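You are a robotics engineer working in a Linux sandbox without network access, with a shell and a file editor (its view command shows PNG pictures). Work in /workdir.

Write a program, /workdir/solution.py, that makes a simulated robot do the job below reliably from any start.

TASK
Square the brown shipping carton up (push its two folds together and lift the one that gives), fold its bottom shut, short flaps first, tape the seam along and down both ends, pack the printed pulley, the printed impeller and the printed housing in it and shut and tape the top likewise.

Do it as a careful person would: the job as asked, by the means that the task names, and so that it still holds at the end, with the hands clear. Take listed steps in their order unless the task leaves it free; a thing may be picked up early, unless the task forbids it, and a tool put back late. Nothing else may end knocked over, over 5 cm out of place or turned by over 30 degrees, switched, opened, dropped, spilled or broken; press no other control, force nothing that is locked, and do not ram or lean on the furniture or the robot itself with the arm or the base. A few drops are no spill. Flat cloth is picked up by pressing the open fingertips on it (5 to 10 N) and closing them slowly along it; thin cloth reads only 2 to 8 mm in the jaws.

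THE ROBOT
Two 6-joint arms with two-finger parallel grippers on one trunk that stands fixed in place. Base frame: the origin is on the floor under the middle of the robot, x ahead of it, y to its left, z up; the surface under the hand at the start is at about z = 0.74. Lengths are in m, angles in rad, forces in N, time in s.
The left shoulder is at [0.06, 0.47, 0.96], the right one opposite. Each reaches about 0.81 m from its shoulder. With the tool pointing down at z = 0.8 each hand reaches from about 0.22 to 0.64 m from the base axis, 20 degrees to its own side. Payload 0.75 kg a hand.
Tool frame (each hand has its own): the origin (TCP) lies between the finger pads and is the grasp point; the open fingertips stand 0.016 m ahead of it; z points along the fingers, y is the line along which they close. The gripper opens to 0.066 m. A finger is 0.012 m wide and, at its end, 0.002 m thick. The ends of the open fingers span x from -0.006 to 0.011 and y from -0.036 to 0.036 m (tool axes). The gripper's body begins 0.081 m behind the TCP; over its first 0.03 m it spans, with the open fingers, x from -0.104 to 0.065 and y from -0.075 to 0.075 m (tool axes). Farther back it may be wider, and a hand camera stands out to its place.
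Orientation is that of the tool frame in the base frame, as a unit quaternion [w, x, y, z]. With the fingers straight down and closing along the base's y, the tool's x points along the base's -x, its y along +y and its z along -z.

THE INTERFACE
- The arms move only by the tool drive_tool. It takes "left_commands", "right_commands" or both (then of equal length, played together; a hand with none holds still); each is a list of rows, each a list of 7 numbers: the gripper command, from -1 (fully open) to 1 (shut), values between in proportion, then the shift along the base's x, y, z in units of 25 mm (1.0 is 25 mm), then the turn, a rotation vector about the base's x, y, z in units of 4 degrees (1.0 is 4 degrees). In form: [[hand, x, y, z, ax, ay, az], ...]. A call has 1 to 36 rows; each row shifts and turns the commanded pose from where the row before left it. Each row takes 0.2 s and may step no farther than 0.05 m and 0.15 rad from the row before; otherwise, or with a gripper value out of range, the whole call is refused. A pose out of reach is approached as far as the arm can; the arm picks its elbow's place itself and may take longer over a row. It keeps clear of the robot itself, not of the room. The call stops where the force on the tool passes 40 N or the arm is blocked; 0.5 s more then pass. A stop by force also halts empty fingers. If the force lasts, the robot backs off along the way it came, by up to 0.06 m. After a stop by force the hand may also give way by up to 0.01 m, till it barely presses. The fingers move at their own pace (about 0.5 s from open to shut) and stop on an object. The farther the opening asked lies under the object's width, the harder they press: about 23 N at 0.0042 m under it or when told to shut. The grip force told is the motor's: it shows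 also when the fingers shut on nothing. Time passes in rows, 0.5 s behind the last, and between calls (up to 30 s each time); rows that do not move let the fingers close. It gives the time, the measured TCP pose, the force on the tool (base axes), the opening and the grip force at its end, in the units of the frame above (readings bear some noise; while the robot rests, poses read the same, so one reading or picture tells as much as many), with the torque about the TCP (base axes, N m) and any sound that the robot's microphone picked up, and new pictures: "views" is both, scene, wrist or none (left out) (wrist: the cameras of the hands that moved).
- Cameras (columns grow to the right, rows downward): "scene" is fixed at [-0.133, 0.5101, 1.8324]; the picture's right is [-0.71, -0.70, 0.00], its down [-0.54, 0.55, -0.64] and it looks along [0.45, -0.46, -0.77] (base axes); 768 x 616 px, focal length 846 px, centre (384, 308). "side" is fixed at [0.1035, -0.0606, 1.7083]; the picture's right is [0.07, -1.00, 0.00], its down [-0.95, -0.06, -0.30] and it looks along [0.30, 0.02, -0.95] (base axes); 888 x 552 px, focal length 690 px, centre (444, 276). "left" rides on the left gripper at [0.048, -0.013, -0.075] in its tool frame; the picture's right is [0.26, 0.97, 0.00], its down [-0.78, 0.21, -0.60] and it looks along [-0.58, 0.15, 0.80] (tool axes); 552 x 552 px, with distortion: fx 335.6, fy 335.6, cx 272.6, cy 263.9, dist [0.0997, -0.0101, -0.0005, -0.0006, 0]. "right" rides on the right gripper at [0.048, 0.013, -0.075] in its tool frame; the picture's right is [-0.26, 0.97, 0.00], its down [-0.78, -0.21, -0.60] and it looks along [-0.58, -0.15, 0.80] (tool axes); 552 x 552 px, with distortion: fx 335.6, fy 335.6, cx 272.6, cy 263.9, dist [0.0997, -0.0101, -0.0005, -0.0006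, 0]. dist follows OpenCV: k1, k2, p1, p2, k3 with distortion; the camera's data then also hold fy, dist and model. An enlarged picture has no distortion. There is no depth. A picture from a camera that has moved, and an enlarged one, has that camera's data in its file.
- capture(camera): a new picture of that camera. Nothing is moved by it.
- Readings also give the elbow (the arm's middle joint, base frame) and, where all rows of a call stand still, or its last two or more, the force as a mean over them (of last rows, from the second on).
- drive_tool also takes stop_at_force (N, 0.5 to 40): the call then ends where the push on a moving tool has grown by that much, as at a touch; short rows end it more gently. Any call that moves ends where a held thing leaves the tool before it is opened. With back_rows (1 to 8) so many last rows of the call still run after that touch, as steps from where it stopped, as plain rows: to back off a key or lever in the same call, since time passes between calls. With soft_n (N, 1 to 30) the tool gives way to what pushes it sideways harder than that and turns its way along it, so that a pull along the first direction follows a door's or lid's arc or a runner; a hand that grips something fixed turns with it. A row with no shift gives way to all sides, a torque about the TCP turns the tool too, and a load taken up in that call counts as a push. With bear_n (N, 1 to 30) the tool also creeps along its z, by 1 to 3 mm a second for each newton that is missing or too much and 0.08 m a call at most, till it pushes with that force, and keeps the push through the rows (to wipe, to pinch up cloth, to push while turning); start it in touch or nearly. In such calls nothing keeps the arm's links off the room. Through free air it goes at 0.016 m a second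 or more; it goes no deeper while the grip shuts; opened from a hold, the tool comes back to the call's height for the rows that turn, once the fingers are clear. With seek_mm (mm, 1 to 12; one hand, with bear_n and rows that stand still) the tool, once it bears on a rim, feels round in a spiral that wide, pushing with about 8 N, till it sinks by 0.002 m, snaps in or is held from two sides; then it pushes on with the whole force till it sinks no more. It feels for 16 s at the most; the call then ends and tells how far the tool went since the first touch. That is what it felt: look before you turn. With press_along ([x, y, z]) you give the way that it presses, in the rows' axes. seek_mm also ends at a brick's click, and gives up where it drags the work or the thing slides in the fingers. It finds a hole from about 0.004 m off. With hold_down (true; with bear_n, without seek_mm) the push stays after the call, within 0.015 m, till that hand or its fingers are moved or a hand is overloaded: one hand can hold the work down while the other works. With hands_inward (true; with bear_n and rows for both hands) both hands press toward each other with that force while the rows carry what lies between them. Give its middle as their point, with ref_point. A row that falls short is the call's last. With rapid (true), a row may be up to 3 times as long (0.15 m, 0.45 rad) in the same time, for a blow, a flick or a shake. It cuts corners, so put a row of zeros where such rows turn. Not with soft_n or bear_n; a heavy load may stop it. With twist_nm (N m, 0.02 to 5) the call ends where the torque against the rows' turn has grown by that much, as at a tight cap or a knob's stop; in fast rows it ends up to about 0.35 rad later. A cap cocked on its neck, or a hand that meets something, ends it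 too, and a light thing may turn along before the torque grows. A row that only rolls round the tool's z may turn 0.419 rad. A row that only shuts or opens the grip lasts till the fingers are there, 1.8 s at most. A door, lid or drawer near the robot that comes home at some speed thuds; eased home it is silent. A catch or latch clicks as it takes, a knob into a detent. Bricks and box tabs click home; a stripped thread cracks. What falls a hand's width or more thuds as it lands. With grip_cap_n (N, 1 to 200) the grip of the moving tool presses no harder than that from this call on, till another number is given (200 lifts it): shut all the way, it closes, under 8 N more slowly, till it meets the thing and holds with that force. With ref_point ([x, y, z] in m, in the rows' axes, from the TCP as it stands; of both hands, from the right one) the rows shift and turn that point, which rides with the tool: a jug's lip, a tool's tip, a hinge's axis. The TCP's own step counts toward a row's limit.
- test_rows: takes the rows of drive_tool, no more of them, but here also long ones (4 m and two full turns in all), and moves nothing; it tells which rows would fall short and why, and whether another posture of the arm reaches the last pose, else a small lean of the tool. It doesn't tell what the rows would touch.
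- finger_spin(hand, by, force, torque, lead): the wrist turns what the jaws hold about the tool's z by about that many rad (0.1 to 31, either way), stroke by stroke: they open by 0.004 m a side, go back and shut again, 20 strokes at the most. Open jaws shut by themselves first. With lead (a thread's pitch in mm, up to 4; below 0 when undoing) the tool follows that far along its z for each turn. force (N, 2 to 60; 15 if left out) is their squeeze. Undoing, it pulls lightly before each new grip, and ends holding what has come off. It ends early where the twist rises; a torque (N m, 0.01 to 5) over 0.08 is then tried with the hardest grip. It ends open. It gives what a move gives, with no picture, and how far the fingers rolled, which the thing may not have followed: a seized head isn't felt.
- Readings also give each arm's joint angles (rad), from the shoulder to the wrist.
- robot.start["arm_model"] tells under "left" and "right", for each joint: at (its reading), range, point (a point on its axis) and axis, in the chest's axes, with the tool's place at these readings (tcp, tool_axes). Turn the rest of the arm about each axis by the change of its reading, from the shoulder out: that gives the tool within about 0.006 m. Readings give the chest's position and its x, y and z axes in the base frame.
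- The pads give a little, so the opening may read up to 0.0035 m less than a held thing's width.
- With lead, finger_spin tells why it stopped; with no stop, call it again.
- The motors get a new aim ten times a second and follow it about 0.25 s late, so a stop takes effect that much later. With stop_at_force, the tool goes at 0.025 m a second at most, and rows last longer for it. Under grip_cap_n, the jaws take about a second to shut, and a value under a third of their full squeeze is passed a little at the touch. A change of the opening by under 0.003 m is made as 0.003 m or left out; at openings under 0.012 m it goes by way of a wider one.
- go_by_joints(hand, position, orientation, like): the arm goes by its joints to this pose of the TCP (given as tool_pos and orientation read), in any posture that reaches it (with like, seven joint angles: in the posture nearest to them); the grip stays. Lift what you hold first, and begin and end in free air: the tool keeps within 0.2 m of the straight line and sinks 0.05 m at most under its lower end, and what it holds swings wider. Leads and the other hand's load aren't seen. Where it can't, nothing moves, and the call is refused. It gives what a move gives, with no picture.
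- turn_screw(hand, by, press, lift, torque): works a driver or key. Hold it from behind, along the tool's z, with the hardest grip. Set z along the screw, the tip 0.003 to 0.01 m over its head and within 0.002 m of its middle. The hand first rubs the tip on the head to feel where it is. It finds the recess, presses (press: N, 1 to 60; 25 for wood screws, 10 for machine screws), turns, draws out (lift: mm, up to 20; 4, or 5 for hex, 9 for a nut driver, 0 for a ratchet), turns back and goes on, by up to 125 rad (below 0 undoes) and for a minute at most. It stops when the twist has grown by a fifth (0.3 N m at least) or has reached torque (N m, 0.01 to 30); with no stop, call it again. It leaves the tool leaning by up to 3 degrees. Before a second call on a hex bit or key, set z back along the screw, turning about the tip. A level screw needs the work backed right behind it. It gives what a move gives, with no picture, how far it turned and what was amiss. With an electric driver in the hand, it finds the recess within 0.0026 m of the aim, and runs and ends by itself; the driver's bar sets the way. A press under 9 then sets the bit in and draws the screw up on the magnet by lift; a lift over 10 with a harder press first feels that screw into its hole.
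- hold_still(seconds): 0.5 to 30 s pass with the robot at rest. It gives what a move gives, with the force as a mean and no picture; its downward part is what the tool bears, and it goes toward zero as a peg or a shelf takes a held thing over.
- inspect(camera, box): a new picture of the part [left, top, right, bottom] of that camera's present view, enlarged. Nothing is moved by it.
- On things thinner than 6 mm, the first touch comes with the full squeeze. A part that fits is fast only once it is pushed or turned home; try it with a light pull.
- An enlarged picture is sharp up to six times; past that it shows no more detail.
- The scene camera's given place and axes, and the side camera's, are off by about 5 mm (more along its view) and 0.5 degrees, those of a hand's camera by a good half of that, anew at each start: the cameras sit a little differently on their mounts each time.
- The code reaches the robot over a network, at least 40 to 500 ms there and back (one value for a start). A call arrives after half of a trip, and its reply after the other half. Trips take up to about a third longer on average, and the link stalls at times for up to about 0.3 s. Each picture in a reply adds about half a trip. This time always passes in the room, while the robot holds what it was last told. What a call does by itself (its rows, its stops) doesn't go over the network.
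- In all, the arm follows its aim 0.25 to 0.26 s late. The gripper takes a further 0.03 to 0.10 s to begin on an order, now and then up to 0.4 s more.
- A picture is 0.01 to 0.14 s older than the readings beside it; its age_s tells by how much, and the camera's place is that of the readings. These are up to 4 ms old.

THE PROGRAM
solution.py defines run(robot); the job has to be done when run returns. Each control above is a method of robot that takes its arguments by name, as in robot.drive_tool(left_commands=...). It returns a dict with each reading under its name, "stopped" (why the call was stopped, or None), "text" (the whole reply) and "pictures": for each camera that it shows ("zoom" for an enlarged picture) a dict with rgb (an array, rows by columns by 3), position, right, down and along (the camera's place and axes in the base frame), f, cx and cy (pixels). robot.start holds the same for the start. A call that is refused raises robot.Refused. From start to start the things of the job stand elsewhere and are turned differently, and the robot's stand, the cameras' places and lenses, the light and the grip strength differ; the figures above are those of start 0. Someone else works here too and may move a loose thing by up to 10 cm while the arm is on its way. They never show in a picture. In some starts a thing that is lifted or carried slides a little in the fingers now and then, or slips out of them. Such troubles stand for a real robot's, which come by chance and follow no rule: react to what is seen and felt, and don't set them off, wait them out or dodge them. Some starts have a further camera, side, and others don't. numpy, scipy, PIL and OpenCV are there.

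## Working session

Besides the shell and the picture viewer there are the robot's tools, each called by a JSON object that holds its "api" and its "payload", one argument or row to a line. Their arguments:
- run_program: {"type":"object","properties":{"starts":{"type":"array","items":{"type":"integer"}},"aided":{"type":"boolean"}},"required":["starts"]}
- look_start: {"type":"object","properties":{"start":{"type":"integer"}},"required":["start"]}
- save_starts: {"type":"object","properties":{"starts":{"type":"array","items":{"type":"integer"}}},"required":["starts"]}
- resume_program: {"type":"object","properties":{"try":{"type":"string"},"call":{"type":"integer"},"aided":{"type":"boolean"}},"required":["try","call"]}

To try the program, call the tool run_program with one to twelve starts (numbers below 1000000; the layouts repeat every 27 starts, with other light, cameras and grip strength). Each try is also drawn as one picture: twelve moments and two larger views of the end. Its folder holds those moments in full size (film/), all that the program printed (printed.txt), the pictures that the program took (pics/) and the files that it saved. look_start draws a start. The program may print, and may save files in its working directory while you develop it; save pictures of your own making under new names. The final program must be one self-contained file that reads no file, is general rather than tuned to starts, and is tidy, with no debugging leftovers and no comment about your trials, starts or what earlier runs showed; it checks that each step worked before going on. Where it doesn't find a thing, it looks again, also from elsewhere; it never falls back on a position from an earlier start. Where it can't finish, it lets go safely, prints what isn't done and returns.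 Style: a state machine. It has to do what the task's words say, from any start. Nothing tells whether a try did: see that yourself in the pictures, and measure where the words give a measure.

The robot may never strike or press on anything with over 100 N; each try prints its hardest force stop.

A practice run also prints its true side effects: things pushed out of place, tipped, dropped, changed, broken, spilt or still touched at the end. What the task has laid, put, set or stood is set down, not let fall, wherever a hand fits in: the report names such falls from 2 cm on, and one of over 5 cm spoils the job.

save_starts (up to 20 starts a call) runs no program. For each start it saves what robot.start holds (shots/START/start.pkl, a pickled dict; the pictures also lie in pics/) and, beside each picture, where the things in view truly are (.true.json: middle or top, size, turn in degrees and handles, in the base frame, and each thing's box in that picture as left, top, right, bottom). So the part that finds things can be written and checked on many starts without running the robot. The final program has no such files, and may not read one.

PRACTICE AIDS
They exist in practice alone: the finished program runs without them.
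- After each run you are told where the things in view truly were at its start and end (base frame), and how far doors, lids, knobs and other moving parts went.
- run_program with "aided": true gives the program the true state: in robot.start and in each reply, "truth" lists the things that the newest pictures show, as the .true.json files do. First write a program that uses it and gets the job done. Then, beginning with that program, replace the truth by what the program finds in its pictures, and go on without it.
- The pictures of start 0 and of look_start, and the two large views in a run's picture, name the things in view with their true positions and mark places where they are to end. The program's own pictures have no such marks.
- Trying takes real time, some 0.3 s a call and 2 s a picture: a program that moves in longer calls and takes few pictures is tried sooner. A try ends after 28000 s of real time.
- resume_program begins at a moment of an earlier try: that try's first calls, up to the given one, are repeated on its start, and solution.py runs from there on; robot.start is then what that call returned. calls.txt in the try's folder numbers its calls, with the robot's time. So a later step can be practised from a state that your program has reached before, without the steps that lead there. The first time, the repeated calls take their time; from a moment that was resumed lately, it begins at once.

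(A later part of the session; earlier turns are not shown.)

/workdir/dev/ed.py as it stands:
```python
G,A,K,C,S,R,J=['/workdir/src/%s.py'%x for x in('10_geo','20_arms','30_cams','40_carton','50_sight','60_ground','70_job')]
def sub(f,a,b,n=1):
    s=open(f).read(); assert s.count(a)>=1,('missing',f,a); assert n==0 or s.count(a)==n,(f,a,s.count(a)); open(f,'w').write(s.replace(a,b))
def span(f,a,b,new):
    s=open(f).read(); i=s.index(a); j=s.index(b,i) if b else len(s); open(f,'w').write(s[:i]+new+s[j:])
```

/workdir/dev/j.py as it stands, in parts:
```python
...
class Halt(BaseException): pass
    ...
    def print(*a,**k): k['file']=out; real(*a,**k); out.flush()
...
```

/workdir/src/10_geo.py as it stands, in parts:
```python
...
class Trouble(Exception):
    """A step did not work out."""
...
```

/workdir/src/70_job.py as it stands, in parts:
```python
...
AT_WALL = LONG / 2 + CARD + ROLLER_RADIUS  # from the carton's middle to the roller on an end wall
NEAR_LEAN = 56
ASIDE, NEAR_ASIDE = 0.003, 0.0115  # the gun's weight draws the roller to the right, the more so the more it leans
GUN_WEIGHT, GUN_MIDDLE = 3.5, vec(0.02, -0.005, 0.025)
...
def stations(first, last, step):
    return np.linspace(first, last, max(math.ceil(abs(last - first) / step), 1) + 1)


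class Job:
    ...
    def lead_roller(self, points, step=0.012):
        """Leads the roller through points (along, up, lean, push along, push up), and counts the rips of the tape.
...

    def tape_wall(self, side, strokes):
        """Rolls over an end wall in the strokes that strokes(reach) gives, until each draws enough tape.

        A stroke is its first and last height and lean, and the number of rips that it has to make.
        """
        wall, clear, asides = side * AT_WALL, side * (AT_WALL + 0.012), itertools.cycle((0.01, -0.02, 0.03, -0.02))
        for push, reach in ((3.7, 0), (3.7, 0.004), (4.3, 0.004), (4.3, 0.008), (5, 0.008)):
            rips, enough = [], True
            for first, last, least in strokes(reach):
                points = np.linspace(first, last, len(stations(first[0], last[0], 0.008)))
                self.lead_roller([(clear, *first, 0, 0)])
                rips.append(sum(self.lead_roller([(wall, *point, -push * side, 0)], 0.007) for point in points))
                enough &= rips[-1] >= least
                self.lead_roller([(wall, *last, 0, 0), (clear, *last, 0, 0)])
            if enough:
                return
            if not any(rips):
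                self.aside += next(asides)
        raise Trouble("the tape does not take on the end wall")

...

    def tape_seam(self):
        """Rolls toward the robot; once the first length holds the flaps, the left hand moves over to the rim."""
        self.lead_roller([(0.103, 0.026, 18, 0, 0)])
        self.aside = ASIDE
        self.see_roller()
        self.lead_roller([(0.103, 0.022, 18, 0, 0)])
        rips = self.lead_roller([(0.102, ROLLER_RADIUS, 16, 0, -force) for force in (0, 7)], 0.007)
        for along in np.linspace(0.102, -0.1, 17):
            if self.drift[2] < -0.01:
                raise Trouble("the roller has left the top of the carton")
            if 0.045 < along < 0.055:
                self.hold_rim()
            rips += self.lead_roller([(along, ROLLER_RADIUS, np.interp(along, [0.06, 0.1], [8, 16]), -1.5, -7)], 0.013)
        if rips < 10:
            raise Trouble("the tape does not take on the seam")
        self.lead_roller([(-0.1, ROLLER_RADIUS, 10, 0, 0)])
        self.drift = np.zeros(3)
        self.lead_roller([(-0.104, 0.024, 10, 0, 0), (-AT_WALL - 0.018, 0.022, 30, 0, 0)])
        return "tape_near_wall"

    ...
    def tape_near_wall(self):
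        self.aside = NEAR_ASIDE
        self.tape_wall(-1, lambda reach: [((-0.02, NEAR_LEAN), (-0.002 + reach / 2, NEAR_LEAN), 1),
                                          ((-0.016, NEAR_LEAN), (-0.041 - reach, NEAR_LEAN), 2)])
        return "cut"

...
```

```bash
cd /workdir && cat src/30_cams.py src/40_carton.py
```

```text
# ----------------------------------------------------------------- cameras

COLOURS = {  # lowest and highest hue in degrees, least saturation
    "table": (75, 203, 0.15), "surely table": (75, 203, 0.2), "brown": (15, 55, 0.1), "red": (-70, 10, 0.2),
    "yellow": (37, 72, 0.42), "navy": (214, 250, 0.52), "orange": (22, 39, 0.42), "blue": (205, 224, 0.45),
    "tape": (18, 48, 0.45), "grey": (0, 0, 1)}


class View:
    """One picture, freed of its distortion, with its camera's lens and true pose."""

    def __init__(self, name, picture, arms, edge=0.0):
        self.name, self.rgb, self.layers, self.edge = name, np.ascontiguousarray(picture["rgb"]), {}, edge
        self.robot = [solid for hand in HANDS for solid in arm_solids(hand, arms.joints(hand), arms.gap(hand))]
        self.focal = vec(picture["f"], picture.get("fy") or picture["f"])
        self.centre = vec(picture["cx"], picture["cy"]) - 0.5
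        self.size = np.array(self.rgb.shape[1::-1])
        if picture.get("dist") is not None:
            lens = np.vstack([np.column_stack([np.diag(self.focal), self.centre]), EZ])
            self.rgb = cv2.undistort(self.rgb, lens, np.asarray(picture["dist"], float))
        R = np.column_stack([picture[key] for key in ("right", "down", "along")])
        self.pose = self.told = Pose(picture["position"], Rotation.from_matrix(R).as_matrix())
        self.joints = {hand: arms.told_joints(hand) for hand in HANDS}
        if name in HANDS:
            self.mount = forward(name, self.joints[name]).inverse() @ self.told

    def correct(self, arms, mounts):
        """Puts the camera where it truly is, given the errors of the arms and of the cameras' mounts."""
        name, pose = self.name, self.told
        if name in HANDS:
            pose = arms.stand[name] @ forward(name, self.joints[name] + arms.zero[name]) @ self.mount
        self.pose = pose @ mounts.get(name, STILL)
        return self

    def pixel(self, points):
        """Where points show; those behind the camera land far outside."""
        d = (np.asarray(points, float) - self.pose.p) @ self.pose.R
        px = d[..., :2] / np.maximum(d[..., 2:], 0.01) * self.focal + self.centre
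        return np.where(d[..., 2:] > 0.01, np.clip(px, -1e4, 1e4), -1e4)

    def ray(self, pixels):
        n = (np.asarray(pixels, float) - self.centre) / self.focal
        return np.concatenate([n, np.ones(n.shape[:-1] + (1,))], -1) @ self.pose.R.T

    def sample(self, image, points, blend=cv2.INTER_LINEAR):
        """The image's values at a grid of points; zero outside the picture."""
        px = self.pixel(points).astype(np.float32)
        return cv2.remap(image, px[..., 0], px[..., 1], blend)

    def mask(self, colour):
        """1 where the picture has that colour, else 0."""
        if colour not in self.layers:
            smooth = cv2.GaussianBlur(self.rgb.astype(np.float32), (0, 0), 0.8)
            hue, saturation, value = cv2.split(cv2.cvtColor(smooth, cv2.COLOR_RGB2HSV))
            low, high, least = COLOURS[colour]
            fits = ((hue - low) % 360 < high - low) & (saturation > least) & (saturation * value > 9)
            if colour == "grey":
                fits = (saturation < 0.2) & (value > 50)
            if colour == "brown":  # in a strong light card looks grey, which can be told only against the table
                x, y = self.backdrop()
                fits |= (saturation < 0.15) & (value > 85) & (x > 0.27) & (x < 0.57) & (np.abs(y) < 0.6)
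            self.layers[colour] = fits.astype(np.float32)
        return self.layers[colour]

    def backdrop(self):
        """For each pixel the x and y at which its ray meets the table's plane."""
        rays = self.ray(np.stack(np.meshgrid(*map(np.arange, self.size)), -1))
        return np.moveaxis(self.pose.p + rays * (TABLE - self.pose.p[2]) / np.minimum(rays[..., 2:], -1e-3), -1, 0)[:2]

    def clear(self):
        """0 where the robot's own arms are in the picture, else 1."""
        if "clear" not in self.layers:
            self.layers["clear"] = np.ones(self.size[::-1], np.float32)
            for solid in self.robot:
                window, mask = self.outline([solid], 4)
                self.layers["clear"][window] *= 1 - cv2.dilate(mask, box_kernel(9))
        return self.layers["clear"]

    def evidence(self, colour):
        """How much each pixel speaks for a thing of that colour: the table rules it out, anything else may hide it."""
        if ("for", colour) not in self.layers:
            doubt, seen, clear = 0.15, self.mask(colour), self.clear()
            if colour == "brown":  # the robot and the floor in front of the table may look like card too
                doubt, seen = 0.03, seen * np.where(clear * self.backdrop()[0] > self.edge, 1, 0.05).astype(np.float32)
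            self.layers["for", colour] = (1 + doubt) * seen - (1 - doubt) * self.mask("surely table") * clear - doubt
        return self.layers["for", colour]

    def slopes(self):
        """The products xx, xy and yy of the picture's slopes in colour."""
        if "slopes" not in self.layers:
            light = cv2.GaussianBlur(np.log(self.rgb.astype(np.float32) + 25), (0, 0), 1.2)
            x, y = (cv2.Sobel(light, -1, k, 1 - k, scale=1 / 8) for k in (1, 0))
            products = np.stack([(a * b).mean(-1) for a, b in ((x, x), (x, y), (y, y))], -1)
            self.layers["slopes"] = products * self.clear()[..., None]
        return self.layers["slopes"]

    def outline(self, solids, margin=0):
        """The pixels that some convex solids cover, as a window of the picture and a mask in it."""
        corners = [self.pixel(solid) for solid in solids]
        every = np.concatenate(corners)
        low = np.clip(every.min(0).astype(int) - margin, 0, self.size)
        high = np.clip(every.max(0).astype(int) + margin + 2, 0, self.size)
        if (high <= low).any() or every.min() <= -1e4:
            return np.s_[:1, :1], np.zeros((1, 1), np.uint8)
        mask = np.zeros((high - low)[::-1], np.uint8)
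        for px in corners:
            cv2.fillConvexPoly(mask, cv2.convexHull(np.round((px - low) * 8).astype(np.int32)), 1, shift=3)
        return np.s_[low[1]:high[1], low[0]:high[0]], mask


class Map:
    """A grid over the table, rows along x and columns along y."""

    def __init__(self, cell, xs=(0.12, 0.84), ys=(-0.8, 0.7)):
        self.cell, self.corner = cell, vec(xs[0], ys[0])
        self.xy = np.stack(np.meshgrid(np.arange(*xs, cell), np.arange(*ys, cell), indexing="ij"), -1)

    def at(self, z):
        return np.concatenate([self.xy, np.full(self.xy.shape[:2] + (1,), z)], -1)

    def index(self, point):
        i = np.round((np.asarray(point)[..., :2] - self.corner) / self.cell).astype(int)
        return np.clip(i[..., 0], 0, self.xy.shape[0] - 1), np.clip(i[..., 1], 0, self.xy.shape[1] - 1)


def box_kernel(n):
    return np.ones((n, n), np.uint8)


class Calibration:
    """Finds the errors of the joints' zeros, the arms' stands and the cameras' mounts from the table's grain."""

    GRID = Map(0.00125)
    PATCH = 22

    def __init__(self, views):
        self.views = views
        self.names = sorted({view.name for view in views})
        spread = [[0.02, 0.01, 0.01, 0.05, 0.04, 0.05]] * 2 + [[0.0025] * 3 + [0.007, 0.007, 0.001]] * 2
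        spread += [[0.003] * 3 + [0.005] * 3 if name in HANDS else [0.006] * 3 + [0.009] * 3 for name in self.names]
        self.spread = np.concatenate(spread)
        self.values = np.zeros(len(self.spread))
        self.apply(self.values)

    def apply(self, values):
        parts = values.reshape(-1, 6)
        self.zero, self.mounts = dict(zip(HANDS, parts)), dict(zip(self.names, map(nudge, parts[4:])))
        self.stand = {hand: STILL.about(SHOULDER[hand], part[3:]) + part[:3] for hand, part in zip(HANDS, parts[2:])}
        for view in self.views:
            view.correct(self, self.mounts)

    def grain(self, view):
        """The table's grain as seen from straight above, and where it is seen."""
        points = self.GRID.at(TABLE)
        green = cv2.morphologyEx(view.mask("table").astype(np.uint8), cv2.MORPH_CLOSE, box_kernel(5))
        seen = view.sample(cv2.erode(green, box_kernel(5)), points, cv2.INTER_NEAREST).astype(np.float32)
        seen *= np.linalg.norm(points - view.pose.p, axis=-1) * 0.45 < view.pose.p[2] - TABLE
        light = view.sample(np.log(cv2.GaussianBlur(view.rgb.sum(-1).astype(np.float32), (0, 0), 0.7) + 20), points)
        fine, coarse = (cv2.GaussianBlur(light * seen, (0, 0), s) / (cv2.GaussianBlur(seen, (0, 0), s) + 1e-3)
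                        for s in (0.9, 3.5))
        return np.clip((fine - coarse) * seen, -0.1, 0.1), cv2.blur(seen, (2 * self.PATCH + 1,) * 2)

    def match(self, a, b, reach, stride):
        """Points of the map a and where their grain lies on the map b."""
        (grain_a, cover_a), (grain_b, cover_b) = a, b
        w, pairs = self.PATCH, []
        wide = cv2.copyMakeBorder(grain_b, reach, reach, reach, reach, cv2.BORDER_CONSTANT)
        usable = (cover_a > 0.85) & (cover_b > (0.4 if reach > 20 else 0.8))
        for i, j in np.argwhere(usable[w:-w:stride, w:-w:stride]) * stride + w:
            score = cv2.matchTemplate(wide[i - w:i + w + 2 * reach + 1, j - w:j + w + 2 * reach + 1],
                                      grain_a[i - w:i + w + 1, j - w:j + w + 1], cv2.TM_CCORR)
            m, n = np.unravel_index(score.argmax(), score.shape)
            if not (0 < m < 2 * reach and 0 < n < 2 * reach):
                continue
            found = wide[i - w + m:i + w + m + 1, j - w + n:j + w + n + 1]
            if score[m, n] > 0.35 * norm(found) * norm(grain_a[i - w:i + w + 1, j - w:j + w + 1]):
                peak = [0.5 * (s[0] - s[2]) / (s[0] - 2 * s[1] + s[2] - 1e-12)
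                        for s in (score[m - 1:m + 2, n], score[m, n - 1:n + 2])]
                pairs.append([self.GRID.xy[i, j], self.GRID.xy[i, j] + (vec(m, n) - reach + peak) * self.GRID.cell])
        if len(pairs) < 8:
            return None
        pairs = np.array(pairs)
        _, agree = cv2.estimateAffine2D(pairs[:, 0] * 1000, pairs[:, 1] * 1000, ransacReprojThreshold=4)
        pairs = pairs[agree[:, 0] > 0]
        if len(pairs) < 8 or agree.mean() < 0.25:
            return None
        pairs = pairs[::math.ceil(len(pairs) / 24)]
        return np.concatenate([pairs, np.full((len(pairs), 2, 1), TABLE)], -1)

    def refine(self, reach, stride):
        """One round of matching and fitting. Gives the matched pictures of each camera and the error left."""
        maps = [self.grain(view) for view in self.views]
        ties = []
        for i, a in enumerate(self.views):
            for j, b in enumerate(self.views[:i]):
                pairs = self.match(maps[i], maps[j], reach, stride)
                if pairs is not None:
                    ties.append((i, a.pixel(pairs[:, 0]), j, b.pixel(pairs[:, 1])))
        if not ties:
            return {}, math.inf
        owner = np.concatenate([np.full(len(tie[1]), tie[k]) for k in (0, 2) for tie in ties])
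        pixels = np.concatenate([tie[k] for k in (1, 3) for tie in ties])
        rays = {i: self.views[i].ray(pixels[owner == i]) @ self.views[i].pose.R for i in set(owner)}

        def misfit(values):
            self.apply(values)
            points = np.zeros((len(owner), 2))
            for i, ray in rays.items():
                camera = self.views[i].pose
                d = ray @ camera.R.T
                points[owner == i] = camera.p[:2] + d[:, :2] * (TABLE - camera.p[2]) / d[:, 2:]
            first, second = np.split(points, 2)
            return np.concatenate([(first - second).ravel() / 0.001, values / self.spread])

        fit = least_squares(misfit, self.values, x_scale=self.spread, loss="soft_l1", max_nfev=15)
        self.values = fit.x
        self.apply(self.values)
        matched = {name: sum(self.views[i].name == name for i in rays) for name in self.names}
        return matched, float(np.median(np.abs(fit.fun[:-len(self.values)]))) * 0.001

    def run(self):
        for reach, stride in ((48, 24), (24, 24), (8, 22), (4, 22)):
            matched, error = self.refine(reach, stride)
        return all(matched.get(hand, 0) >= 4 for hand in HANDS) and error < 0.001


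SURVEY = np.radians([[41, 24, 62, -2, 92, -92], [89, 10, 106, -68, 92, -74], [71, -7, 130, -97, 44, -64],
                     [41, 28, 63, 1, 86, 107], [-24, -27, 144, 74, 58, 94], [-44, -44, 155, 68, 78, 24]])
PARK = np.radians([0, -40, 120, 0, 85, 0])


def peering(hand, target, azimuth, dip, distance):
    """A pose from which the hand's camera sees the target clear of the fingers. The angles are in degrees."""
    R = leaning(heading(rad(azimuth)), dip + 21)
    return Pose(target - R @ (unit(vec(-0.36, 0.09 * SIDE[hand], 0.93)) * distance + vec(0.048, 0, -0.075)), R)


def lookouts(arms, hand, target, cameras, distance=0.42):
    """Poses from which to peer at a target, first those that leave the fixed cameras' view of it free."""
    found = []
    for swing, dip in itertools.product((0, 20, 40, 60, -20), (45, 35, 57)):
        pose = peering(hand, target, -SIDE[hand] * (90 - swing), dip, distance)
        if arms.ease(hand, [pose]) > 0.1:
            _, elbow, wrist = links(hand, inverse(hand, pose))
            arm = np.concatenate([np.linspace(pose.p, wrist, 4), np.linspace(wrist, elbow, 5)])
            free = [np.linalg.norm(np.cross(arm - camera, unit(target - camera)), axis=1).min() for camera in cameras]
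            found.append((abs(swing) + abs(dip - 45) - 1000 * np.minimum(free, 0.19).sum(), pose))
    return [pose for _, pose in sorted(found, key=lambda entry: entry[0])]


# ------------------------------------------------------------------ carton

LONG, WIDE, FLAP, CARD, TAPE = 0.22, 0.15, 0.075, 0.0035, 0.048
WALLS = ("front", "left", "back", "right")
SHORT_WALLS, LONG_WALLS = ("left", "right"), ("front", "back")
CREASE = {"front": 0.0513, "back": 0.0513, "left": 0.0475, "right": 0.0475}  # from a wall's middle to its flaps
TOP, BOTTOM = 1, -1


class Carton:
    """The carton's place and shape. Its x runs to the left wall, y to the back wall and z to the top flaps.

    It rests with one end up (TOP or BOTTOM), or lies with a wall down. The angle between the front and the left
    wall is its square; a flap's angle is 0 in line with its wall and 90 when shut. Both are in degrees.
    """

    def __init__(self, rest, place, yaw, square=90.0, flaps=None, taped=()):
        self.rest, self.yaw, self.square, self.taped = rest, yaw, square, taped
        self.flaps = {key: 90.0 if key[1] in taped else (flaps or {}).get(key, 0.0)
                      for key in itertools.product(WALLS, (TOP, BOTTOM))}
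        if rest in WALLS:
            middle, along, out, _ = self.wall(rest)
            R, height = np.array([along, np.cross(-out, along), -out]), middle @ out + CARD / 2
        else:
            R = np.diag([1.0, rest, rest])
            height = max(CREASE[wall] + max(FLAP * math.cos(rad(self.flaps[wall, -rest])), CARD / 2) for wall in WALLS)
        self.pose = Pose(vec(place[0], place[1], TABLE + height), turn(EZ * yaw) @ R)

    def but(self, **changes):
        """A copy with some things changed."""
        flaps = {**self.flaps, **changes.pop("flaps", {})}
        kept = {"rest": self.rest, "place": self.pose.p, "yaw": self.yaw, "square": self.square, "taped": self.taped}
        return Carton(**{**kept, **changes}, flaps=flaps)

    def moved(self, motion):
        """The carton as it comes to rest after this motion."""
        pose = motion @ self.pose
        downs = {**{wall: self.wall(wall)[2] for wall in WALLS}, TOP: -EZ, BOTTOM: EZ}
        rest = min(downs, key=lambda key: pose.R[2] @ downs[key])
        along = pose.R @ (self.wall(rest)[1] if rest in WALLS else EX)
        return self.but(rest=rest, place=pose.p, yaw=bearing(along))

    def wall(self, name):
        """A wall's middle, its level direction and its outward normal in the carton's axes, and its length."""
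        slant = vec(-math.cos(rad(self.square)), math.sin(rad(self.square)), 0)
        sign = 1 if name in ("front", "left") else -1
        if name in LONG_WALLS:
            middle, along, length = -sign * slant * WIDE / 2, sign * EX, LONG
        else:
            middle, along, length = sign * EX * LONG / 2, sign * slant, WIDE
        out = vec(along[1], -along[0], 0)
        return middle + out * CARD / 2, along, out, length

    def hinge(self, name):
        """The middle of the crease of a wall's upper flap, and the wall's outward normal."""
        middle, _, out, _ = self.wall(name)
        return self.pose @ (middle + EZ * self.rest * CREASE[name]), self.pose.R @ out

    def seam(self):
        """The axes in the middle of the upper end when it is shut, with x along the seam, away from the robot."""
        return placed(*self.pose.p[:2], wrap(self.yaw, math.pi), self.pose.p[2] + CREASE["front"] + CARD / 2)

    def facing(self, walls):
        """Which of two opposite walls faces which hand."""
        return dict(zip(HANDS, sorted(walls, key=lambda wall: -self.pose.R[1] @ self.wall(wall)[2])))

    def upper(self, walls):
        """The angles of these walls' upper flaps."""
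        return [self.flaps[wall, self.rest] for wall in walls]

    def panels(self):
        """The corners of the walls and flaps: for each wall the wall itself, its top flap and its bottom flap."""
        quads = []
        for name in WALLS:
            middle, along, out, length = self.wall(name)
            side, rise = along * (length + CARD) / 2, EZ * CREASE[name]
            quads.append([middle - side - rise, middle + side - rise, middle + side + rise, middle - side + rise])
            for end in (TOP, BOTTOM):
                angle, root, side = rad(self.flaps[name, end]), middle + rise * end, along * (length / 2 - 0.003)
                reach = (EZ * end * math.cos(angle) - out * math.sin(angle)) * FLAP
                quads.append([root - side, root + side, root + side + reach, root - side + reach])
        return self.pose @ np.array(quads)

    def edges(self):
        """The lines that show on the carton and its tape, as pairs of points, and how clearly each does."""
        quads, weights = self.panels(), np.ones((len(WALLS), 3, 4))
        weights[:, 0] = 0, 1, 0, 0
        weights[:, 1:, 0] = [[min(abs(self.flaps[wall, end]) / 40, 1) for end in (TOP, BOTTOM)] for wall in WALLS]
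        weights[:, 1:, 2] = [end not in self.taped for end in (TOP, BOTTOM)]
        lines, weights = list(np.stack([quads, np.roll(quads, -1, 1)], 2).reshape(-1, 2, 3)), list(weights.ravel())
        x, z = LONG / 2 + 2 * CARD, CREASE["front"] + CARD
        for end, y in itertools.product(self.taped, (-TAPE / 2, TAPE / 2)):
            run = self.pose @ np.array([[-x, y, 0], [-x, y, z * end], [x, y, z * end], [x, y, 0]])
            lines += list(zip(run, run[1:]))
            weights += [1, 1.5, 1]
        return np.array(lines), np.array(weights)

    def apart(self, other):
        """The farthest that a corner of the walls lies from its like."""
        return float(np.linalg.norm(self.panels()[::3] - other.panels()[::3], axis=-1).max())
```

```bash
cd /workdir && cat src/50_sight.py src/60_ground.py
```

```text
# ------------------------------------------------------------------- sight


def cylinder(u, v, radius, low, high):
    ring = np.linspace(0, 2 * math.pi, 20, endpoint=False)
    return np.array([[u + radius * math.cos(t), v + radius * math.sin(t), z] for z in (low, high) for t in ring])


# A shape gives, for each colour, convex solids in the thing's own axes, with the origin on its underside.
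PARTS = {"pulley": {"red": [cylinder(0, 0, 0.026, 0, 0.02), cylinder(0, 0, 0.01, 0, 0.03)]},
         "impeller": {"navy": [cylinder(0, 0, 0.0265, 0, 0.024)]},
         "housing": {"yellow": [block((-0.03, 0.03), (-0.02, 0.02), (0, 0.034)),
                                block((-0.038, 0.038), (-0.022, 0.022), (0, 0.003))]}}
ON_EDGE = Pose(vec(0, 0.013, 0.026), turn(EX * math.pi / 2))
TAPE_RUN = np.array([[u, v, z] for u, v in ((0.081, 0.0376), (0.1318, -0.0574), (0.138, -0.063)) for z in (0.004, 0.053)])
HANDLE = block((-0.153, -0.033), (-0.0285, -0.0085), (0.014, 0.044))
HUB = vec(0.0355, 0.009, 0)
TAPE_ROLL = cylinder(*HUB[:2], 0.054, 0.004, 0.053)
SIDE_PLATE = np.array([[-0.044, 0.02, 0], [0.068, 0.021, 0], [0.152, -0.047, 0], [0.148, -0.058, 0], [-0.044, -0.036, 0]])
GUN = {"orange": [TAPE_ROLL, TAPE_RUN], "blue": [cylinder(*HUB[:2], 0.037, 0.05, 0.054), HANDLE]}
GUN_BACK = {"orange": [TAPE_ROLL], "blue": [HANDLE], "grey": [SIDE_PLATE]}
UPSIDE_DOWN = Pose(vec(0, 0, 0.058), turn(EX * math.pi))
GUN_FRAME = block((-0.045, 0.155), (-0.063, 0.0), (0, 0.055))
WORKTOP = Map(0.005, (0.14, 0.72), (-0.8, 0.66))


def solids_of(shape, pose):
    return [pose @ solid for solids in shape.values() for solid in solids]


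def climb(score, values, steps, halvings=4):
    """Seeks the highest score near the given values, one value at a time and in ever smaller steps."""
    values = np.array(values, float)
    best = score(values)
    for k in range(halvings + 1):
        before = -math.inf
        while best > before:
            before = best
            for step in np.concatenate([np.diag(steps), -np.diag(steps)]) / 2 ** k:
                while (trial := score(values + step)) > best + 1e-6:
                    values, best = values + step, trial
    return best, values


def cover(views, shape, pose):
    """The evidence under a shape's outlines."""
    total = 0.0
    for view in views:
        for colour, solids in shape.items():
            window, mask = view.outline([pose @ solid for solid in solids])
            total += float((view.evidence(colour)[window] * mask).sum())
    return total


def likeness(views, shape, pose):
    """From 0 to 1: how well the better half of the views shows the shape's colours inside its outlines and not around
    them. What the robot hides does not count."""
    marks = []
    for view in views:
        inside = around = area = 0.0
        for colour, solids in shape.items():
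            halo = 1 + int(0.012 * view.focal[0] / norm(pose.p - view.pose.p))
            window, mask = view.outline([pose @ solid for solid in solids], halo)
            clear = view.clear()[window]
            seen = view.mask(colour)[window] * clear
            inside += (seen * mask).sum()
            around += (seen * (cv2.dilate(mask, box_kernel(2 * halo + 1)) - mask)).sum()
            area += (clear * mask).sum()
        if area > 150:
            marks.append(((inside - around) / (area + 60), area))
    marks, areas = np.transpose(sorted(marks)[-max(2, math.ceil(len(marks) / 2)):] or [(0, 1)])
    return float(np.average(marks, weights=areas))


def spots(views, colour, z, radius, count, grid=WORKTOP, free=1.0):
    """The places where the views, laid over each other at that height, show most of a colour."""
    points = grid.at(z)
    votes = sum(view.sample(view.evidence(colour), points) for view in views) * free - (1 - free) * len(views)
    votes = cv2.GaussianBlur(votes, (0, 0), 0.5 * radius / grid.cell)
    found = []
    for _ in range(count):
        found.append(grid.xy[np.unravel_index(votes.argmax(), votes.shape)])
        votes[np.linalg.norm(grid.xy - found[-1], axis=-1) < 2.5 * radius] = -1e3
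    return found


def around(place, reach):
    return Map(0.005, (place[0] - reach, place[0] + reach), (place[1] - reach, place[1] + reach))


def fit_shape(views, shape, places, yaws, z=TABLE):
    """The best pose of a shape that lies at one of the places, and its likeness."""
    fits = []
    for place in places:
        def score(values):
            return cover(views, shape, placed(*values, z))

        start = max((climb(score, [*place[:2], yaw], [0.008, 0.008, 0], 0) for yaw in yaws), key=lambda fit: fit[0])
        pose = placed(*climb(score, start[1], [0.004, 0.004, 0.16 if len(yaws) > 1 else 0], 3)[1], z)
        fits.append((pose, likeness(views, shape, pose)))
    return max(fits, key=lambda fit: fit[1])


def find_part(views, name, heights, grid=WORKTOP, z=TABLE):
    """A part's pose, with its y along the line on which to grip it, and whether any line will do; or None.

    It is not sought where something else stands on the map of heights.
    """
    shape, yaws = PARTS[name], np.radians([0, 30, 60, 90, 120, 150])
    (colour, solids), = shape.items()
    free = cv2.erode((heights <= TABLE).astype(np.float32), box_kernel(3))
    places = spots(views, colour, z + 0.018, 0.025, 6 if grid is WORKTOP else 2, grid, free[WORKTOP.index(grid.xy)])
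    pose, mark = fit_shape(views, shape, places, yaws if name == "housing" else [0], z)
    if name != "housing" and mark < 0.75:
        edge, edge_mark = fit_shape(views, {colour: [ON_EDGE @ solid for solid in solids]}, places, yaws, z)
        if edge_mark > max(mark + 0.1, 0.5) and free[WORKTOP.index(edge.p)]:
            return edge, False
    return (pose, name != "housing") if mark > 0.33 and free[WORKTOP.index(pose.p)] else None


def is_gone(views, shape, pose):
    """Whether a view shows bare table where the shape should be."""
    outlines = [(view, *view.outline(solids_of(shape, pose))) for view in views]
    return any((view.mask("table") * view.clear())[window][mask > 0].sum() > 0.5 * mask.sum() + 30 for view, window, mask in outlines)


def find_gun(views, grid=WORKTOP):
    """The pose of the tape gun as it lies on the table, whichever side is up; or None."""
    places, fits = spots(views, "blue", TABLE + 0.053, 0.026, 5, grid), [(0, None)]
    for side, shape in ((STILL, GUN), (UPSIDE_DOWN, GUN_BACK)):
        side -= level(side @ HUB)
        shape = {colour: [side @ solid for solid in solids] for colour, solids in shape.items()}
        pose, mark = fit_shape(views, shape, places, np.radians(np.arange(0, 360, 15)))
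        if min(mark, likeness(views, {"blue": shape["blue"]}, pose)) > 0.35:
            fits.append((cover(views, shape, pose), pose @ side))
        if mark > 0.6 and fits[-1][1]:
            break
    return max(fits, key=lambda fit: fit[0])[1]


def handle_is_at(views, gun):
    """Whether close views show the gun's handle within a finger's width of its place."""
    pose, mark = fit_shape(views, {"blue": [Pose(np.zeros(3), gun.R) @ HANDLE]}, [gun.p], [0])
    return mark > 0.2 and norm((pose.p - gun.p) @ gun.R * (0.55, 1, 0)) < 0.014


LEVEL_ANGLE = 78  # short flaps that rest beyond this are folded for good
EDGE_STEPS = (np.arange(10) + 0.5) / 10


def carton_score(views, carton, edges=True):
    """How well the carton's outline covers brown, and how well its edges lie on edges of the pictures."""
    quads = carton.panels()
    total = cover(views, {"brown": quads}, STILL)
    if not edges:
        return total
    lines, weights = carton.edges()
    first, last = lines[:, 0], lines[:, 1]
    points = first[:, None] + (last - first)[:, None] * EDGE_STEPS[:, None]
    origin, u, v = quads[:, 0], quads[:, 1] - quads[:, 0], quads[:, 3] - quads[:, 0]
    dual = np.linalg.inv(np.stack([u, v, np.cross(u, v)], -1))
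    local = np.einsum("qij,esqj->esqi", dual, points[:, :, None] - origin)
    for view in views:
        eye = np.einsum("qij,qj->qi", dual, view.pose.p - origin)
        share = local[..., 2] / (local[..., 2] - eye[:, 2] + 1e-12)
        hit = local[..., :2] + share[..., None] * (eye[:, :2] - local[..., :2])
        hidden = ((share > 0.004) & (share < 1) & (np.abs(hit - 0.5) < 0.49).all(-1)).any(-1)
        dx, dy = (view.pixel(last) - view.pixel(first)).T[..., None]
        length = np.hypot(dx, dy) + 1e-6
        xx, xy, yy = np.moveaxis(view.sample(view.slopes(), points), -1, 0)
        across = np.sqrt(np.maximum(xx * dy * dy - 2 * xy * dx * dy + yy * dx * dx, 0)) / length
        marks = (np.tanh(across / 0.04) - 0.3) * (~hidden & (xx > 0)) * np.minimum(length, 500)
        total += 0.8 * float(weights @ marks.sum(-1))
    return total


def fit_carton(views, carton, walls=WALLS, squares=True, edges=True):
    """Fits the carton's place, its square and the upper flaps of these walls, starting from the one given."""
    keys = [(wall, carton.rest) for wall in walls if carton.rest not in WALLS + carton.taped]
    keys = [key for key in keys if key[0] in LONG_WALLS or min(carton.upper(LONG_WALLS)) < 30]

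    def build(values):
        return carton.but(place=values[:2], yaw=values[2], square=float(np.clip(values[3], 2, 135)),
                          flaps=dict(zip(keys, np.clip(values[4:], -70, 100))))

    def rough(values):
        return carton_score(views, build(values), False)

    def fine(values):
        return carton_score(views, build(values)) - 15 * np.minimum(np.abs(values - start)[4:], 40).sum()

    start = values = vec(*carton.pose.p[:2], carton.yaw, carton.square, *(carton.flaps[key] for key in keys))
    steps = vec(0.004, 0.004, 0.04, 4 * squares, *[4] * len(keys))
    best, values = climb(rough, values, steps * (np.arange(len(steps)) < 4) * 4, 2)
    for _ in range((1 + bool(keys)) * edges):
        for i in range(4, len(values)):
            trials = [np.where(np.arange(len(values)) == i, angle, values) for angle in range(-66, 100, 3)]
            values = max(trials + [values], key=fine)
        best, values = climb(fine, values, steps, 3)
    return best, build(values)


def carton_likeness(views, carton):
    return likeness(views, {"brown": list(carton.panels() - carton.pose.p)}, Pose(carton.pose.p, np.eye(3)))


def best_carton(views, guesses, keep, walls=WALLS, squares=True):
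    """The guesses are fitted by their outlines, and the best of them by their edges too."""
    rough = sorted((fit_carton(views, guess, (), squares, False) for guess in guesses), key=lambda fit: -fit[0])
    kept = []
    for _, carton in rough:
        if len(kept) < keep and all(carton.rest != other.rest or carton.apart(other) > 0.01 for other in kept):
            kept.append(carton)
    return max((fit_carton(views, carton, walls, squares) for carton in kept), key=lambda fit: fit[0])


def find_flat_carton(views):
    guesses = [Carton("front", place, rad(yaw), 2) for place in spots(views, "brown", TABLE + 0.01, 0.12, 2)
               for yaw in (30, 90, 150)]
    carton = best_carton(views, guesses, 1, squares=False)[1]
    fits = [fit_carton(views, carton.but(yaw=carton.yaw + flip), squares=False) for flip in (0, math.pi)]
    carton = max(fits, key=lambda fit: fit[0])[1]
    return carton if carton_likeness(views, carton) > 0.6 else None


def find_carton(views, guesses, anyhow):
    """The carton, if it is much like one of the guesses (the likeliest first); with anyhow, also if it is not."""
    place, = spots(views, "brown", guesses[0].pose.p[2], 0.1, 1, around(guesses[0].pose.p, 0.25))
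    folded = all(guess.rest not in WALLS and min(guess.upper(SHORT_WALLS)) >= LEVEL_ANGLE for guess in guesses)
    fits = [best_carton(views, [guess, guess.but(place=place)], 1, LONG_WALLS if folded else WALLS) for guess in guesses]
    score, carton = max(fits, key=lambda fit: fit[0] * (1.02 if fit is fits[0] else 1))
    if anyhow or carton.square > 20 and carton.apart(guesses[0]) > 0.04:
        turns = [Pose(np.zeros(3), turn(EZ * rad(yaw)) @ turn(axis * math.pi / 2)) for yaw in (0, 45, 90, 135)
                 for axis in (0 * EX, EX, -EX, EY, -EY, 2 * EX)]
        others = [guesses[0].moved(motion).but(place=place) for motion in turns]
        other_score, other = best_carton(views, others + [others[0].but(square=20)], 5)
        carton = other if other_score > 1.03 * score else carton
    return carton if carton_likeness(views, carton) > (0.6 if anyhow else 0.78) else None


def follow_carton(views, carton):
    """The carton's present place, its shape being known."""
    place, = spots(views, "brown", carton.pose.p[2], 0.1, 1, around(carton.pose.p, 0.15))
    return best_carton(views, [carton, carton.but(place=place)], 2, (), False)[1]


def gun_hold(dip, u=-0.052, w=0.024):
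    """The hand's pose in the gun's axes."""
    return Pose(vec(u, -0.0185, w), axes(slanted(EX, dip), y=-EY))


SEATED = gun_hold(42, -0.052, 0.022)  # the end of the handle rests against the hand
HANGING = Pose(vec(-0.12, -0.0185, 0.029), axes(EX, y=EY))  # the gun hangs by the end of its handle
HANG = 0.275  # from there to its nose


def find_seam(view, seam):
    """The seam's axes, moved onto the dark gap between the flaps if that shows."""
    along, across = np.meshgrid(np.linspace(-0.02, 0.08, 26), np.linspace(-0.016, 0.016, 65))
    light, fits = np.log(view.rgb.sum(-1).astype(np.float32) + 30), [(0.15, seam)]
    for yaw in np.radians(np.linspace(-3, 3, 25)):
        turned = seam @ placed(0, 0, yaw, 0)
        profile = view.sample(light, turned @ np.stack([along, across, 0 * along], -1)).mean(1)
        dark = np.convolve(np.minimum(profile[:-16], profile[16:]) - profile[8:-8], (0.3, 0.4, 0.3), "same")
        fits.append((dark.max(), turned + turned.R @ EY * across[8 + dark.argmax(), 0]))
    return max(fits, key=lambda fit: fit[0])[1]


def roller_offset(view, roller):
    """How far along its y the tape on the gun's roller shows beside this pose; 0 if it does not show."""
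    across, up = np.meshgrid(np.linspace(-0.08, 0.08, 161), np.linspace(0, 0.012, 7))
    seen = view.sample(view.mask("tape"), roller @ np.stack([0 * up - 0.008, across, up], -1)).mean(0)
    marks = np.convolve(seen, [-1] * 8 + [0] * 4 + [1] * 43 + [0] * 4 + [-1] * 8, "same")
    return float(across[0, marks > marks.max() - 1].mean()) if marks.max() > 32 else 0.0


# ------------------------------------------------------------------ ground

HAND_BODY = np.concatenate(hand_solids(0.066))
STAND_EDGE, STAND_TOP = 0.165, 0.85  # the robot's own platform
BARE = np.where(WORKTOP.xy[..., 0] < STAND_EDGE, STAND_TOP, TABLE)
GRIP_HEIGHT = 0.022  # of the grasp point over a part's underside


def stamp(heights, solids):
    """A height map with these solids standing on it."""
    heights = heights.copy()
    for solid in solids:
        mask = np.zeros(heights.shape, np.uint8)
        cv2.fillConvexPoly(mask, cv2.convexHull(np.stack(WORKTOP.index(solid)[::-1], -1).astype(np.int32)), 1)
        heights[mask > 0] = np.maximum(heights[mask > 0], solid[:, 2].max())
    return heights


def clearance(heights, points):
    """How far, up to 6 cm, the points stay from all that stands on a height map."""
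    near = (heights > TABLE) & (np.linalg.norm(WORKTOP.xy - points[:, :2].mean(0), axis=-1) < 0.3)
    near &= heights > points[:, 2].min() - 0.06
    aside = cdist(points[:, :2], WORKTOP.xy[near])
    return float(np.hypot(aside, np.maximum(points[:, 2:] - heights[near], 0)).min(initial=0.06))


def bare_table(views, z=TABLE):
    """The places of the worktop's map that the views, laid over each other at that height, show as table."""
    green = sum(view.sample(view.mask("table"), WORKTOP.at(z)) > 0.9 for view in views)
    seen = green > 0.22 * sum(view.sample(np.ones_like(view.mask("table")), WORKTOP.at(z)) for view in views)
    return cv2.morphologyEx(seen.astype(np.uint8), cv2.MORPH_CLOSE, box_kernel(3)) > 0


def table_edge(views):
    x, y = WORKTOP.xy[:, 0, 0], WORKTOP.xy[0, :, 1]
    gap = bare_table(views)[:, np.abs(y) < 0.55].mean(1) < 0.3
    return float(x[gap & (x < 0.35)].max(initial=STAND_EDGE)) + WORKTOP.cell


class Ground:
    """The heights of what stands on the table and is no part of the job, and the depth of the free room."""

    def __init__(self, views, edge, known):
        x, y = np.moveaxis(WORKTOP.xy, -1, 0)
        table = bare_table(views)
        job = cv2.dilate((stamp(np.zeros(x.shape), known) > 0).astype(np.uint8), box_kernel(9)) > 0
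        end = y[0, np.argmax(table.mean(0) > 0.1)]
        taken = ~table & ~job & (x > max(edge, 0.25) + 0.03) & (y > end + 0.03)
        taken = cv2.morphologyEx(taken.astype(np.uint8), cv2.MORPH_OPEN, box_kernel(3)) > 0
        behind = np.maximum.accumulate(taken, axis=0)
        slope = behind * 0.03 + 1.5 * WORKTOP.cell * np.cumsum(behind, axis=0)
        self.heights = np.maximum(TABLE + np.where(bare_table(views, TABLE + 0.05), 0.04 * taken, slope), BARE)
        self.depth = float(x[taken & (y > -0.12) & (y < 0.12)].min(initial=0.72))


def grips(arms, hand, part, any_line, dips, skew=0):
    """The poses in which a hand can take a part that stands so, or set it down so."""
    angles = range(0, 360, 15) if any_line else {skew, -skew, 180 + skew, 180 - skew}
    poses = (Pose(part.p + EZ * GRIP_HEIGHT, leaning(part.R @ heading(rad(angle)), dip)) for dip in dips for angle in angles)
    return [pose for pose in poses if arms.ease(hand, [pose + EZ * 0.09, pose]) > 0.03]


def roomiest(arms, hand, poses, heights):
    """Of some poses the one with room for the hand, an easy posture and steep fingers; or None."""
    def worth(pose):
        room = min(clearance(heights, pose @ HAND_BODY), 0.02)
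        return 100 * room + 2 * min(arms.ease(hand, [pose]), 0.2) - pose.R[2, 2] - 0.05 * abs(inverse(hand, pose)[5])

    return max(poses, key=worth, default=None)
```

```bash
cd /workdir && for d in runs/074* runs/071*; do echo == $d; grep -E "^ +tape_(near|far)_wall|^ +cut" $d/log.txt | sed 's/ \+/ /g' | tr '\n' '|' | sed 's/tape_//g; s/_wall//g' | cut -c1-600; echo; done
```

```text
== runs/074_start242
 far .r . .r . .r .| near .r . . .| near . . .r . .| near .r . . .r| near .r . .r . .| cut . . .S| far .r .r . . .r .| near .r .r . .| near . .r . .r .| cut . .rS|

== runs/074_start243
 far .r .r . . .r .| near .r . .r .| near .r . . .r .| cut . . .S| far .r .r . .r . .| near .r . . .| near .r .r . . .| cut .r .S|

== runs/074_start245
 far .r . .r . .r .| near .r . . .| near .r . . .r .| cut . .rS| far . . . . . .| far .r .r . . .r .| near .r . . .| near .r . . . .r| cut .r . .S|

== runs/074_start250
 far .r .r . . .r .| near .r . . .| near . . . . .| near . . . .| near . . . . .| near .r .r . .| near .r . . .r .| cut . . .S| far .r .r . .r . .| near .r .r . .| near . . . . .| near . . . .| near . . . . .| near .r .r . .| near .r . . .r .| cut . .S|

== runs/074_start259
 far .r . .r .r . .| near .r . . .| near .r .r . .r .| cut .r . .S| far .r .r . . .r .| near .r . . .| near .r . . .r .| cut . . .S|

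== runs/074_start263
 far .r .r . . .r .| near .r . . .| near .r . . .r .| cut . . .S| far .r .r . .r . .| near .r . . .| near .r . . . .r| cut . .r .S|

== runs/071_start209

== runs/071_start210
 far .r . .r . .r .| near .r . . .r| near .r . .r . .| cut . . .S| far .r .r . . .r .| near .r . . .| near . . . .r .| near .r . .r .| near .r . . . .| near . . . .| near . . . . .| near . . . .| near . . . . . .| near . . . .| near . . . . . .S| far .r .r . . .r .| near .r . .r .| near .r . . .r .| cut . .S|

== runs/071_start212
 far .r .r . . .r .| near .r . . .r| near .r . .r . .| cut . . .S| far .r .r . . .r .| near .r . . .r| near .r . . . .r| cut . .r .S|

== runs/071_start214
 far .r .r . .r . .| near .r .r . .| near .r . . .r .| cut . . .S| far .r .r . .r . .| near .r . .r .| near .r . . .r .| cut . . .S|

== runs/071_start215
 far .r .r . . .r .| near .r . . .r| near .r . .r . .r| cut .r . .S| far .rS| far . .r . .r .| far .r .rS| far . .r .r .| far .r . . .r .r . .r .r . .r .r . .r . . .r . .| far .r .r . . .r .|

== runs/071_start216
 far .r . .r . .r .| far .r . .r . .r .r . .r .r . .r . . .r . . .r .| far .r . .r . .r .| near .r . . .| near .r . . .r .| cut . .S|
```

```bash
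cd /workdir && cp -r src /tmp/src_074 && mkdir -p bak && cp -r src bak/src_074 && python - <<'E'
exec(open('dev/ed.py').read())
sub(J,"ASIDE, NEAR_ASIDE = 0.003, 0.0115","ASIDE, NEAR_ASIDE = 0.003, 0.013")
span(J,"    def tape_wall(self, side, strokes):","    def tape_seam(self):",'''    def tape_wall(self, side, strokes, asides):
        """Rolls over an end wall in the strokes that strokes(reach) gives, until each draws enough tape.

        A stroke is its first and last height and lean, and the number of rips that it has to make. Each push turns the
        gun a little in the fingers; when the last stroke draws no tape at all, the roller tries the next of the asides.
        """
        wall, clear, asides = side * AT_WALL, side * (AT_WALL + 0.012), iter(asides)
        for push, reach in ((3.7, 0), (3.7, 0.004), (4.3, 0.004), (4.3, 0.008), (5, 0.008)):
            enough, rips = True, 0
            for first, last, least in strokes(reach):
                points = np.linspace(first, last, len(stations(first[0], last[0], 0.008)))
                self.lead_roller([(clear, *first, 0, 0)])
                rips = sum(self.lead_roller([(wall, *point, -push * side, 0)], 0.007) for point in points)
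                enough &= rips >= least
                self.lead_roller([(wall, *last, 0, 0), (clear, *last, 0, 0)])
            if enough:
                return
            self.aside += -0.003 * side if rips else next(asides, 0)
        raise Trouble("the tape does not take on the end wall")

    def tape_far_wall(self):
        self.tape_wall(1, lambda reach: [((-0.039 - reach, 9), (-0.005 + reach / 2, 14), 3)], (0, 0.009, -0.02, 0.03))
        self.lead_roller([(AT_WALL + 0.01, 0.026, 24, 0, 0)])
        return "tape_seam"

''')
sub(J,'''        self.aside = NEAR_ASIDE
        self.tape_wall(-1, lambda reach: [((-0.02, NEAR_LEAN), (-0.002 + reach / 2, NEAR_LEAN), 1),
                                          ((-0.016, NEAR_LEAN), (-0.041 - reach, NEAR_LEAN), 2)])
''','''        def strokes(reach):
            return [((-0.02, NEAR_LEAN), (-0.002 + reach / 2, NEAR_LEAN), 1),
                    ((-0.016, NEAR_LEAN), (-0.041 - reach, NEAR_LEAN), 2)]

        self.aside = NEAR_ASIDE
        self.tape_wall(-1, strokes, (0.01, 0.011, -0.032, 0.045))
''')
E
cat src/*.py | awk 'length>120' | wc -l; cat src/*.py | awk 'length>130' | wc -l; cat src/*.py | awk '{print length}' | sort -n | tail -3; python -m pyflakes src/*.py 2>&1 | head -3; which flake8 pycodestyle black ruff
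```

```text
32
7
134
135
141
python3.13: No module named pyflakeswhich: no flake8 in (/usr/local/sbin:/usr/local/bin:/usr/sbin:/usr/bin:/sbin:/bin)
which: no pycodestyle in (/usr/local/sbin:/usr/local/bin:/usr/sbin:/usr/bin:/sbin:/bin)
which: no black in (/usr/local/sbin:/usr/local/bin:/usr/sbin:/usr/bin:/sbin:/bin)
which: no ruff in (/usr/local/sbin:/usr/local/bin:/usr/sbin:/usr/bin:/sbin:/bin)
```

```bash
cd /workdir && ls shots | wc -l; python - <<'E'
import glob,os
n=0;m=[]
for d in sorted(glob.glob('/workdir/shots/*'))+sorted(glob.glob('/workdir/runs/*')):
    p=glob.glob(d+'/pics/*side*.png')
    q=glob.glob(d+'/pics/*.png')
    if q:
        n+=1
        if not p: m.append(d)
print(n,m[:40])
E
df -h /workdir | tail -1; du -sh runs
```

```text
39
130 ['/workdir/runs/007_start15', '/workdir/runs/008_start15', '/workdir/runs/010_start15']
/dev/vda        252G   14G   68G  17% /
12G	runs
```

```bash
cd /workdir && cat src/*.py > /tmp/all.py && python - <<'E'
import ast,re,collections
s=open('/tmp/all.py').read(); t=ast.parse(s)
names=[]
for n in ast.walk(t):
    if isinstance(n,(ast.FunctionDef,ast.ClassDef)): names.append(n.name)
for n in t.body:
    if isinstance(n,ast.Assign):
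        for x in ast.walk(n.targets[0]):
            if isinstance(x,ast.Name): names.append(x.id)
for n in set(names):
    if len(re.findall(r'\b'+n+r'\b',s))<2: print('unused',n)
attrs=collections.Counter()
for n in ast.walk(t):
    if isinstance(n,ast.Attribute): attrs[n.attr,type(n.ctx).__name__]+=1
for (a,c) in list(attrs):
    if c=='Store' and not attrs[a,'Load']: print('attr never read',a)
for f in ast.walk(t):
    if isinstance(f,ast.FunctionDef):
        st={x.id for x in ast.walk(f) if isinstance(x,ast.Name) and isinstance(x.ctx,ast.Store)}|{a.arg for a in f.args.args}
        ld={x.id for x in ast.walk(f) if isinstance(x,ast.Name) and isinstance(x.ctx,ast.Load)}
        u=st-ld-{'_','self'}
        if u: print(f.name,u)
E
grep -n '.\{121,\}' src/*.py
```

```text
unused __sub__
unused __add__
unused __matmul__
unused deg
src/10_geo.py:177:    fingers = [np.concatenate([block((-half, half), (side * gap / 2, side * (gap / 2 + thick)), [z]) for z, half, thick in cuts])
src/10_geo.py:179:    return fingers + [block((-0.022, 0.022), (-0.078, 0, 0.078), (-0.075, -0.11)), block((0.035, 0.065), (-0.03, 0.03), (-0.07, -0.1)),
src/10_geo.py:180:                      block((-0.11, -0.05), (-0.021, 0.021), (-0.085, -0.14)), block((-0.03, 0.03), (-0.03, 0.03), (-0.045, -0.2))]
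src/20_arms.py:28:    """Moves the hands to true poses, making up for the errors of the arms' stands and joints, their give and friction."""
src/20_arms.py:188:        """A way by the joints while the other hand takes the way beside it; it arches where it would pass near things."""
src/20_arms.py:193:            cost = sum(crowding(forward(hand, q), forward(OTHER[hand], other)) for q, other in zip(way[1:-1], beside[1:-1]))
src/20_arms.py:210:        self.play({hand: np.column_stack([np.interp(marks, spent, angles) for angles in ways[hand].T]) for hand in goals},
src/50_sight.py:15:TAPE_RUN = np.array([[u, v, z] for u, v in ((0.081, 0.0376), (0.1318, -0.0574), (0.138, -0.063)) for z in (0.004, 0.053)])
src/50_sight.py:19:SIDE_PLATE = np.array([[-0.044, 0.02, 0], [0.068, 0.021, 0], [0.152, -0.047, 0], [0.148, -0.058, 0], [-0.044, -0.036, 0]])
src/50_sight.py:124:    return any((view.mask("table") * view.clear())[window][mask > 0].sum() > 0.5 * mask.sum() + 30 for view, window, mask in outlines)
src/50_sight.py:230:    fits = [best_carton(views, [guess, guess.but(place=place)], 1, LONG_WALLS if folded else WALLS) for guess in guesses]
src/60_ground.py:59:    poses = (Pose(part.p + EZ * GRIP_HEIGHT, leaning(part.R @ heading(rad(angle)), dip)) for dip in dips for angle in angles)
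src/70_job.py:101:        steps = {"taping the bottom": BOTTOM in self.taped, **{"packing the " + name: name in self.packed for name in PARTS},
src/70_job.py:114:                     lambda: hand in self.held or arms.set_grip({hand: opening(arms.gap(hand) + 0.015)}, grip_cap_n=200),
src/70_job.py:147:        poses = [peering(hand, vec(*target[:2], TABLE), azimuth, dip, 0.4) for dip in (69, 55) for azimuth in range(0, 360, 45)]
src/70_job.py:247:            room = min(clearance(heights, points), points[:, 2].min() - TABLE, cdist(points, other @ HAND_BODY).min() - 0.025)
src/70_job.py:329:        self.hold = Pose(grip.p - EZ * GRIP_HEIGHT, placed(0, 0, bearing(np.cross(grip.R[:, 1], EZ))).R).inverse() @ grip
src/70_job.py:435:        return norm(level(self.carton.pose.p) - self.flat_place()) > 0.025 or abs(wrap(self.carton.yaw - math.pi / 2)) > 0.14
src/70_job.py:448:            return max(paths, key=lambda path: min(arms.ease(hand, [path[0] + EZ * 0.06] + path), 0.2) - 0.02 * SIDE[hand] * path[0].R[1, 2])
src/70_job.py:465:        arms.follow({hand: [pose + felt[hand] for pose in path] for hand, path in paths.items()}, step=0.015, twist=0.06)
src/70_job.py:479:                    foot - way * ((WIDE + 0.003) * math.cos(lean) + gap) + EZ * (0.0018 + (WIDE + 0.003) * math.sin(lean)))
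src/70_job.py:515:        for first, last, force in ((max(start, 35), 80, 6), (80, 96, 7), (96, 112, 7), (112, 135, 8), (135, 110, 4), (110, 84, 1)):
src/70_job.py:577:        return abs(angle) > 0.14 or abs(shift[0]) > 0.018 or abs(shift[1]) > (0.035 if self.stance(self.carton)[1][1] >= 0 else 0.02)
src/70_job.py:597:                options.append((min(margin, 0.3) + 10 * min(room, 0.04) - abs(flap) / 300 - 0.1 * abs(tilt), hand, angle, path))
src/70_job.py:648:            R = axes(slanted(-out, np.interp(angle, [0, 60, 120, 155], [55, 69, 69, 80])), x=-np.cross(out, EZ) * SIDE[hand])
src/70_job.py:694:                first, last = axes(slanted(-out, 50 + min(angle, 0)), x=-ahead), leaning(turn(-EZ * rad(10)) @ ahead, 55)
src/70_job.py:747:        """The hand lifts the handle and tips forward while the roller stays on the table: the gun swings in the fingers."""
src/70_job.py:749:        return [grip.about(grip.p, gun.R @ -EY * rad(16 * t)) + gun.R @ vec(1 - math.cos(0.6 * t), 0, math.sin(0.6 * t)) * 0.2
src/70_job.py:815:            torque = np.cross(R @ (ROLLER - self.hold.p), push) + np.cross(R @ (GUN_MIDDLE - self.hold.p), EZ * GUN_WEIGHT)
src/70_job.py:850:        arms.follow({"right": [self.gun_tool(*point[:3], push) for point, push in zip(points, pushes)], "left": [arms.goal("left")]},
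src/70_job.py:970:            return [grip - grip.R[:, 2] * 0.05, grip, *((grip + EZ * 0.04).toward(high, t) for t in np.linspace(0, 1, 5))]
src/70_job.py:975:            return [grip for grip in grips if abs(grip.R[2, 1]) < 0.45 and (grip @ HAND_BODY)[:, 2].min() > TABLE - 0.006 and
```

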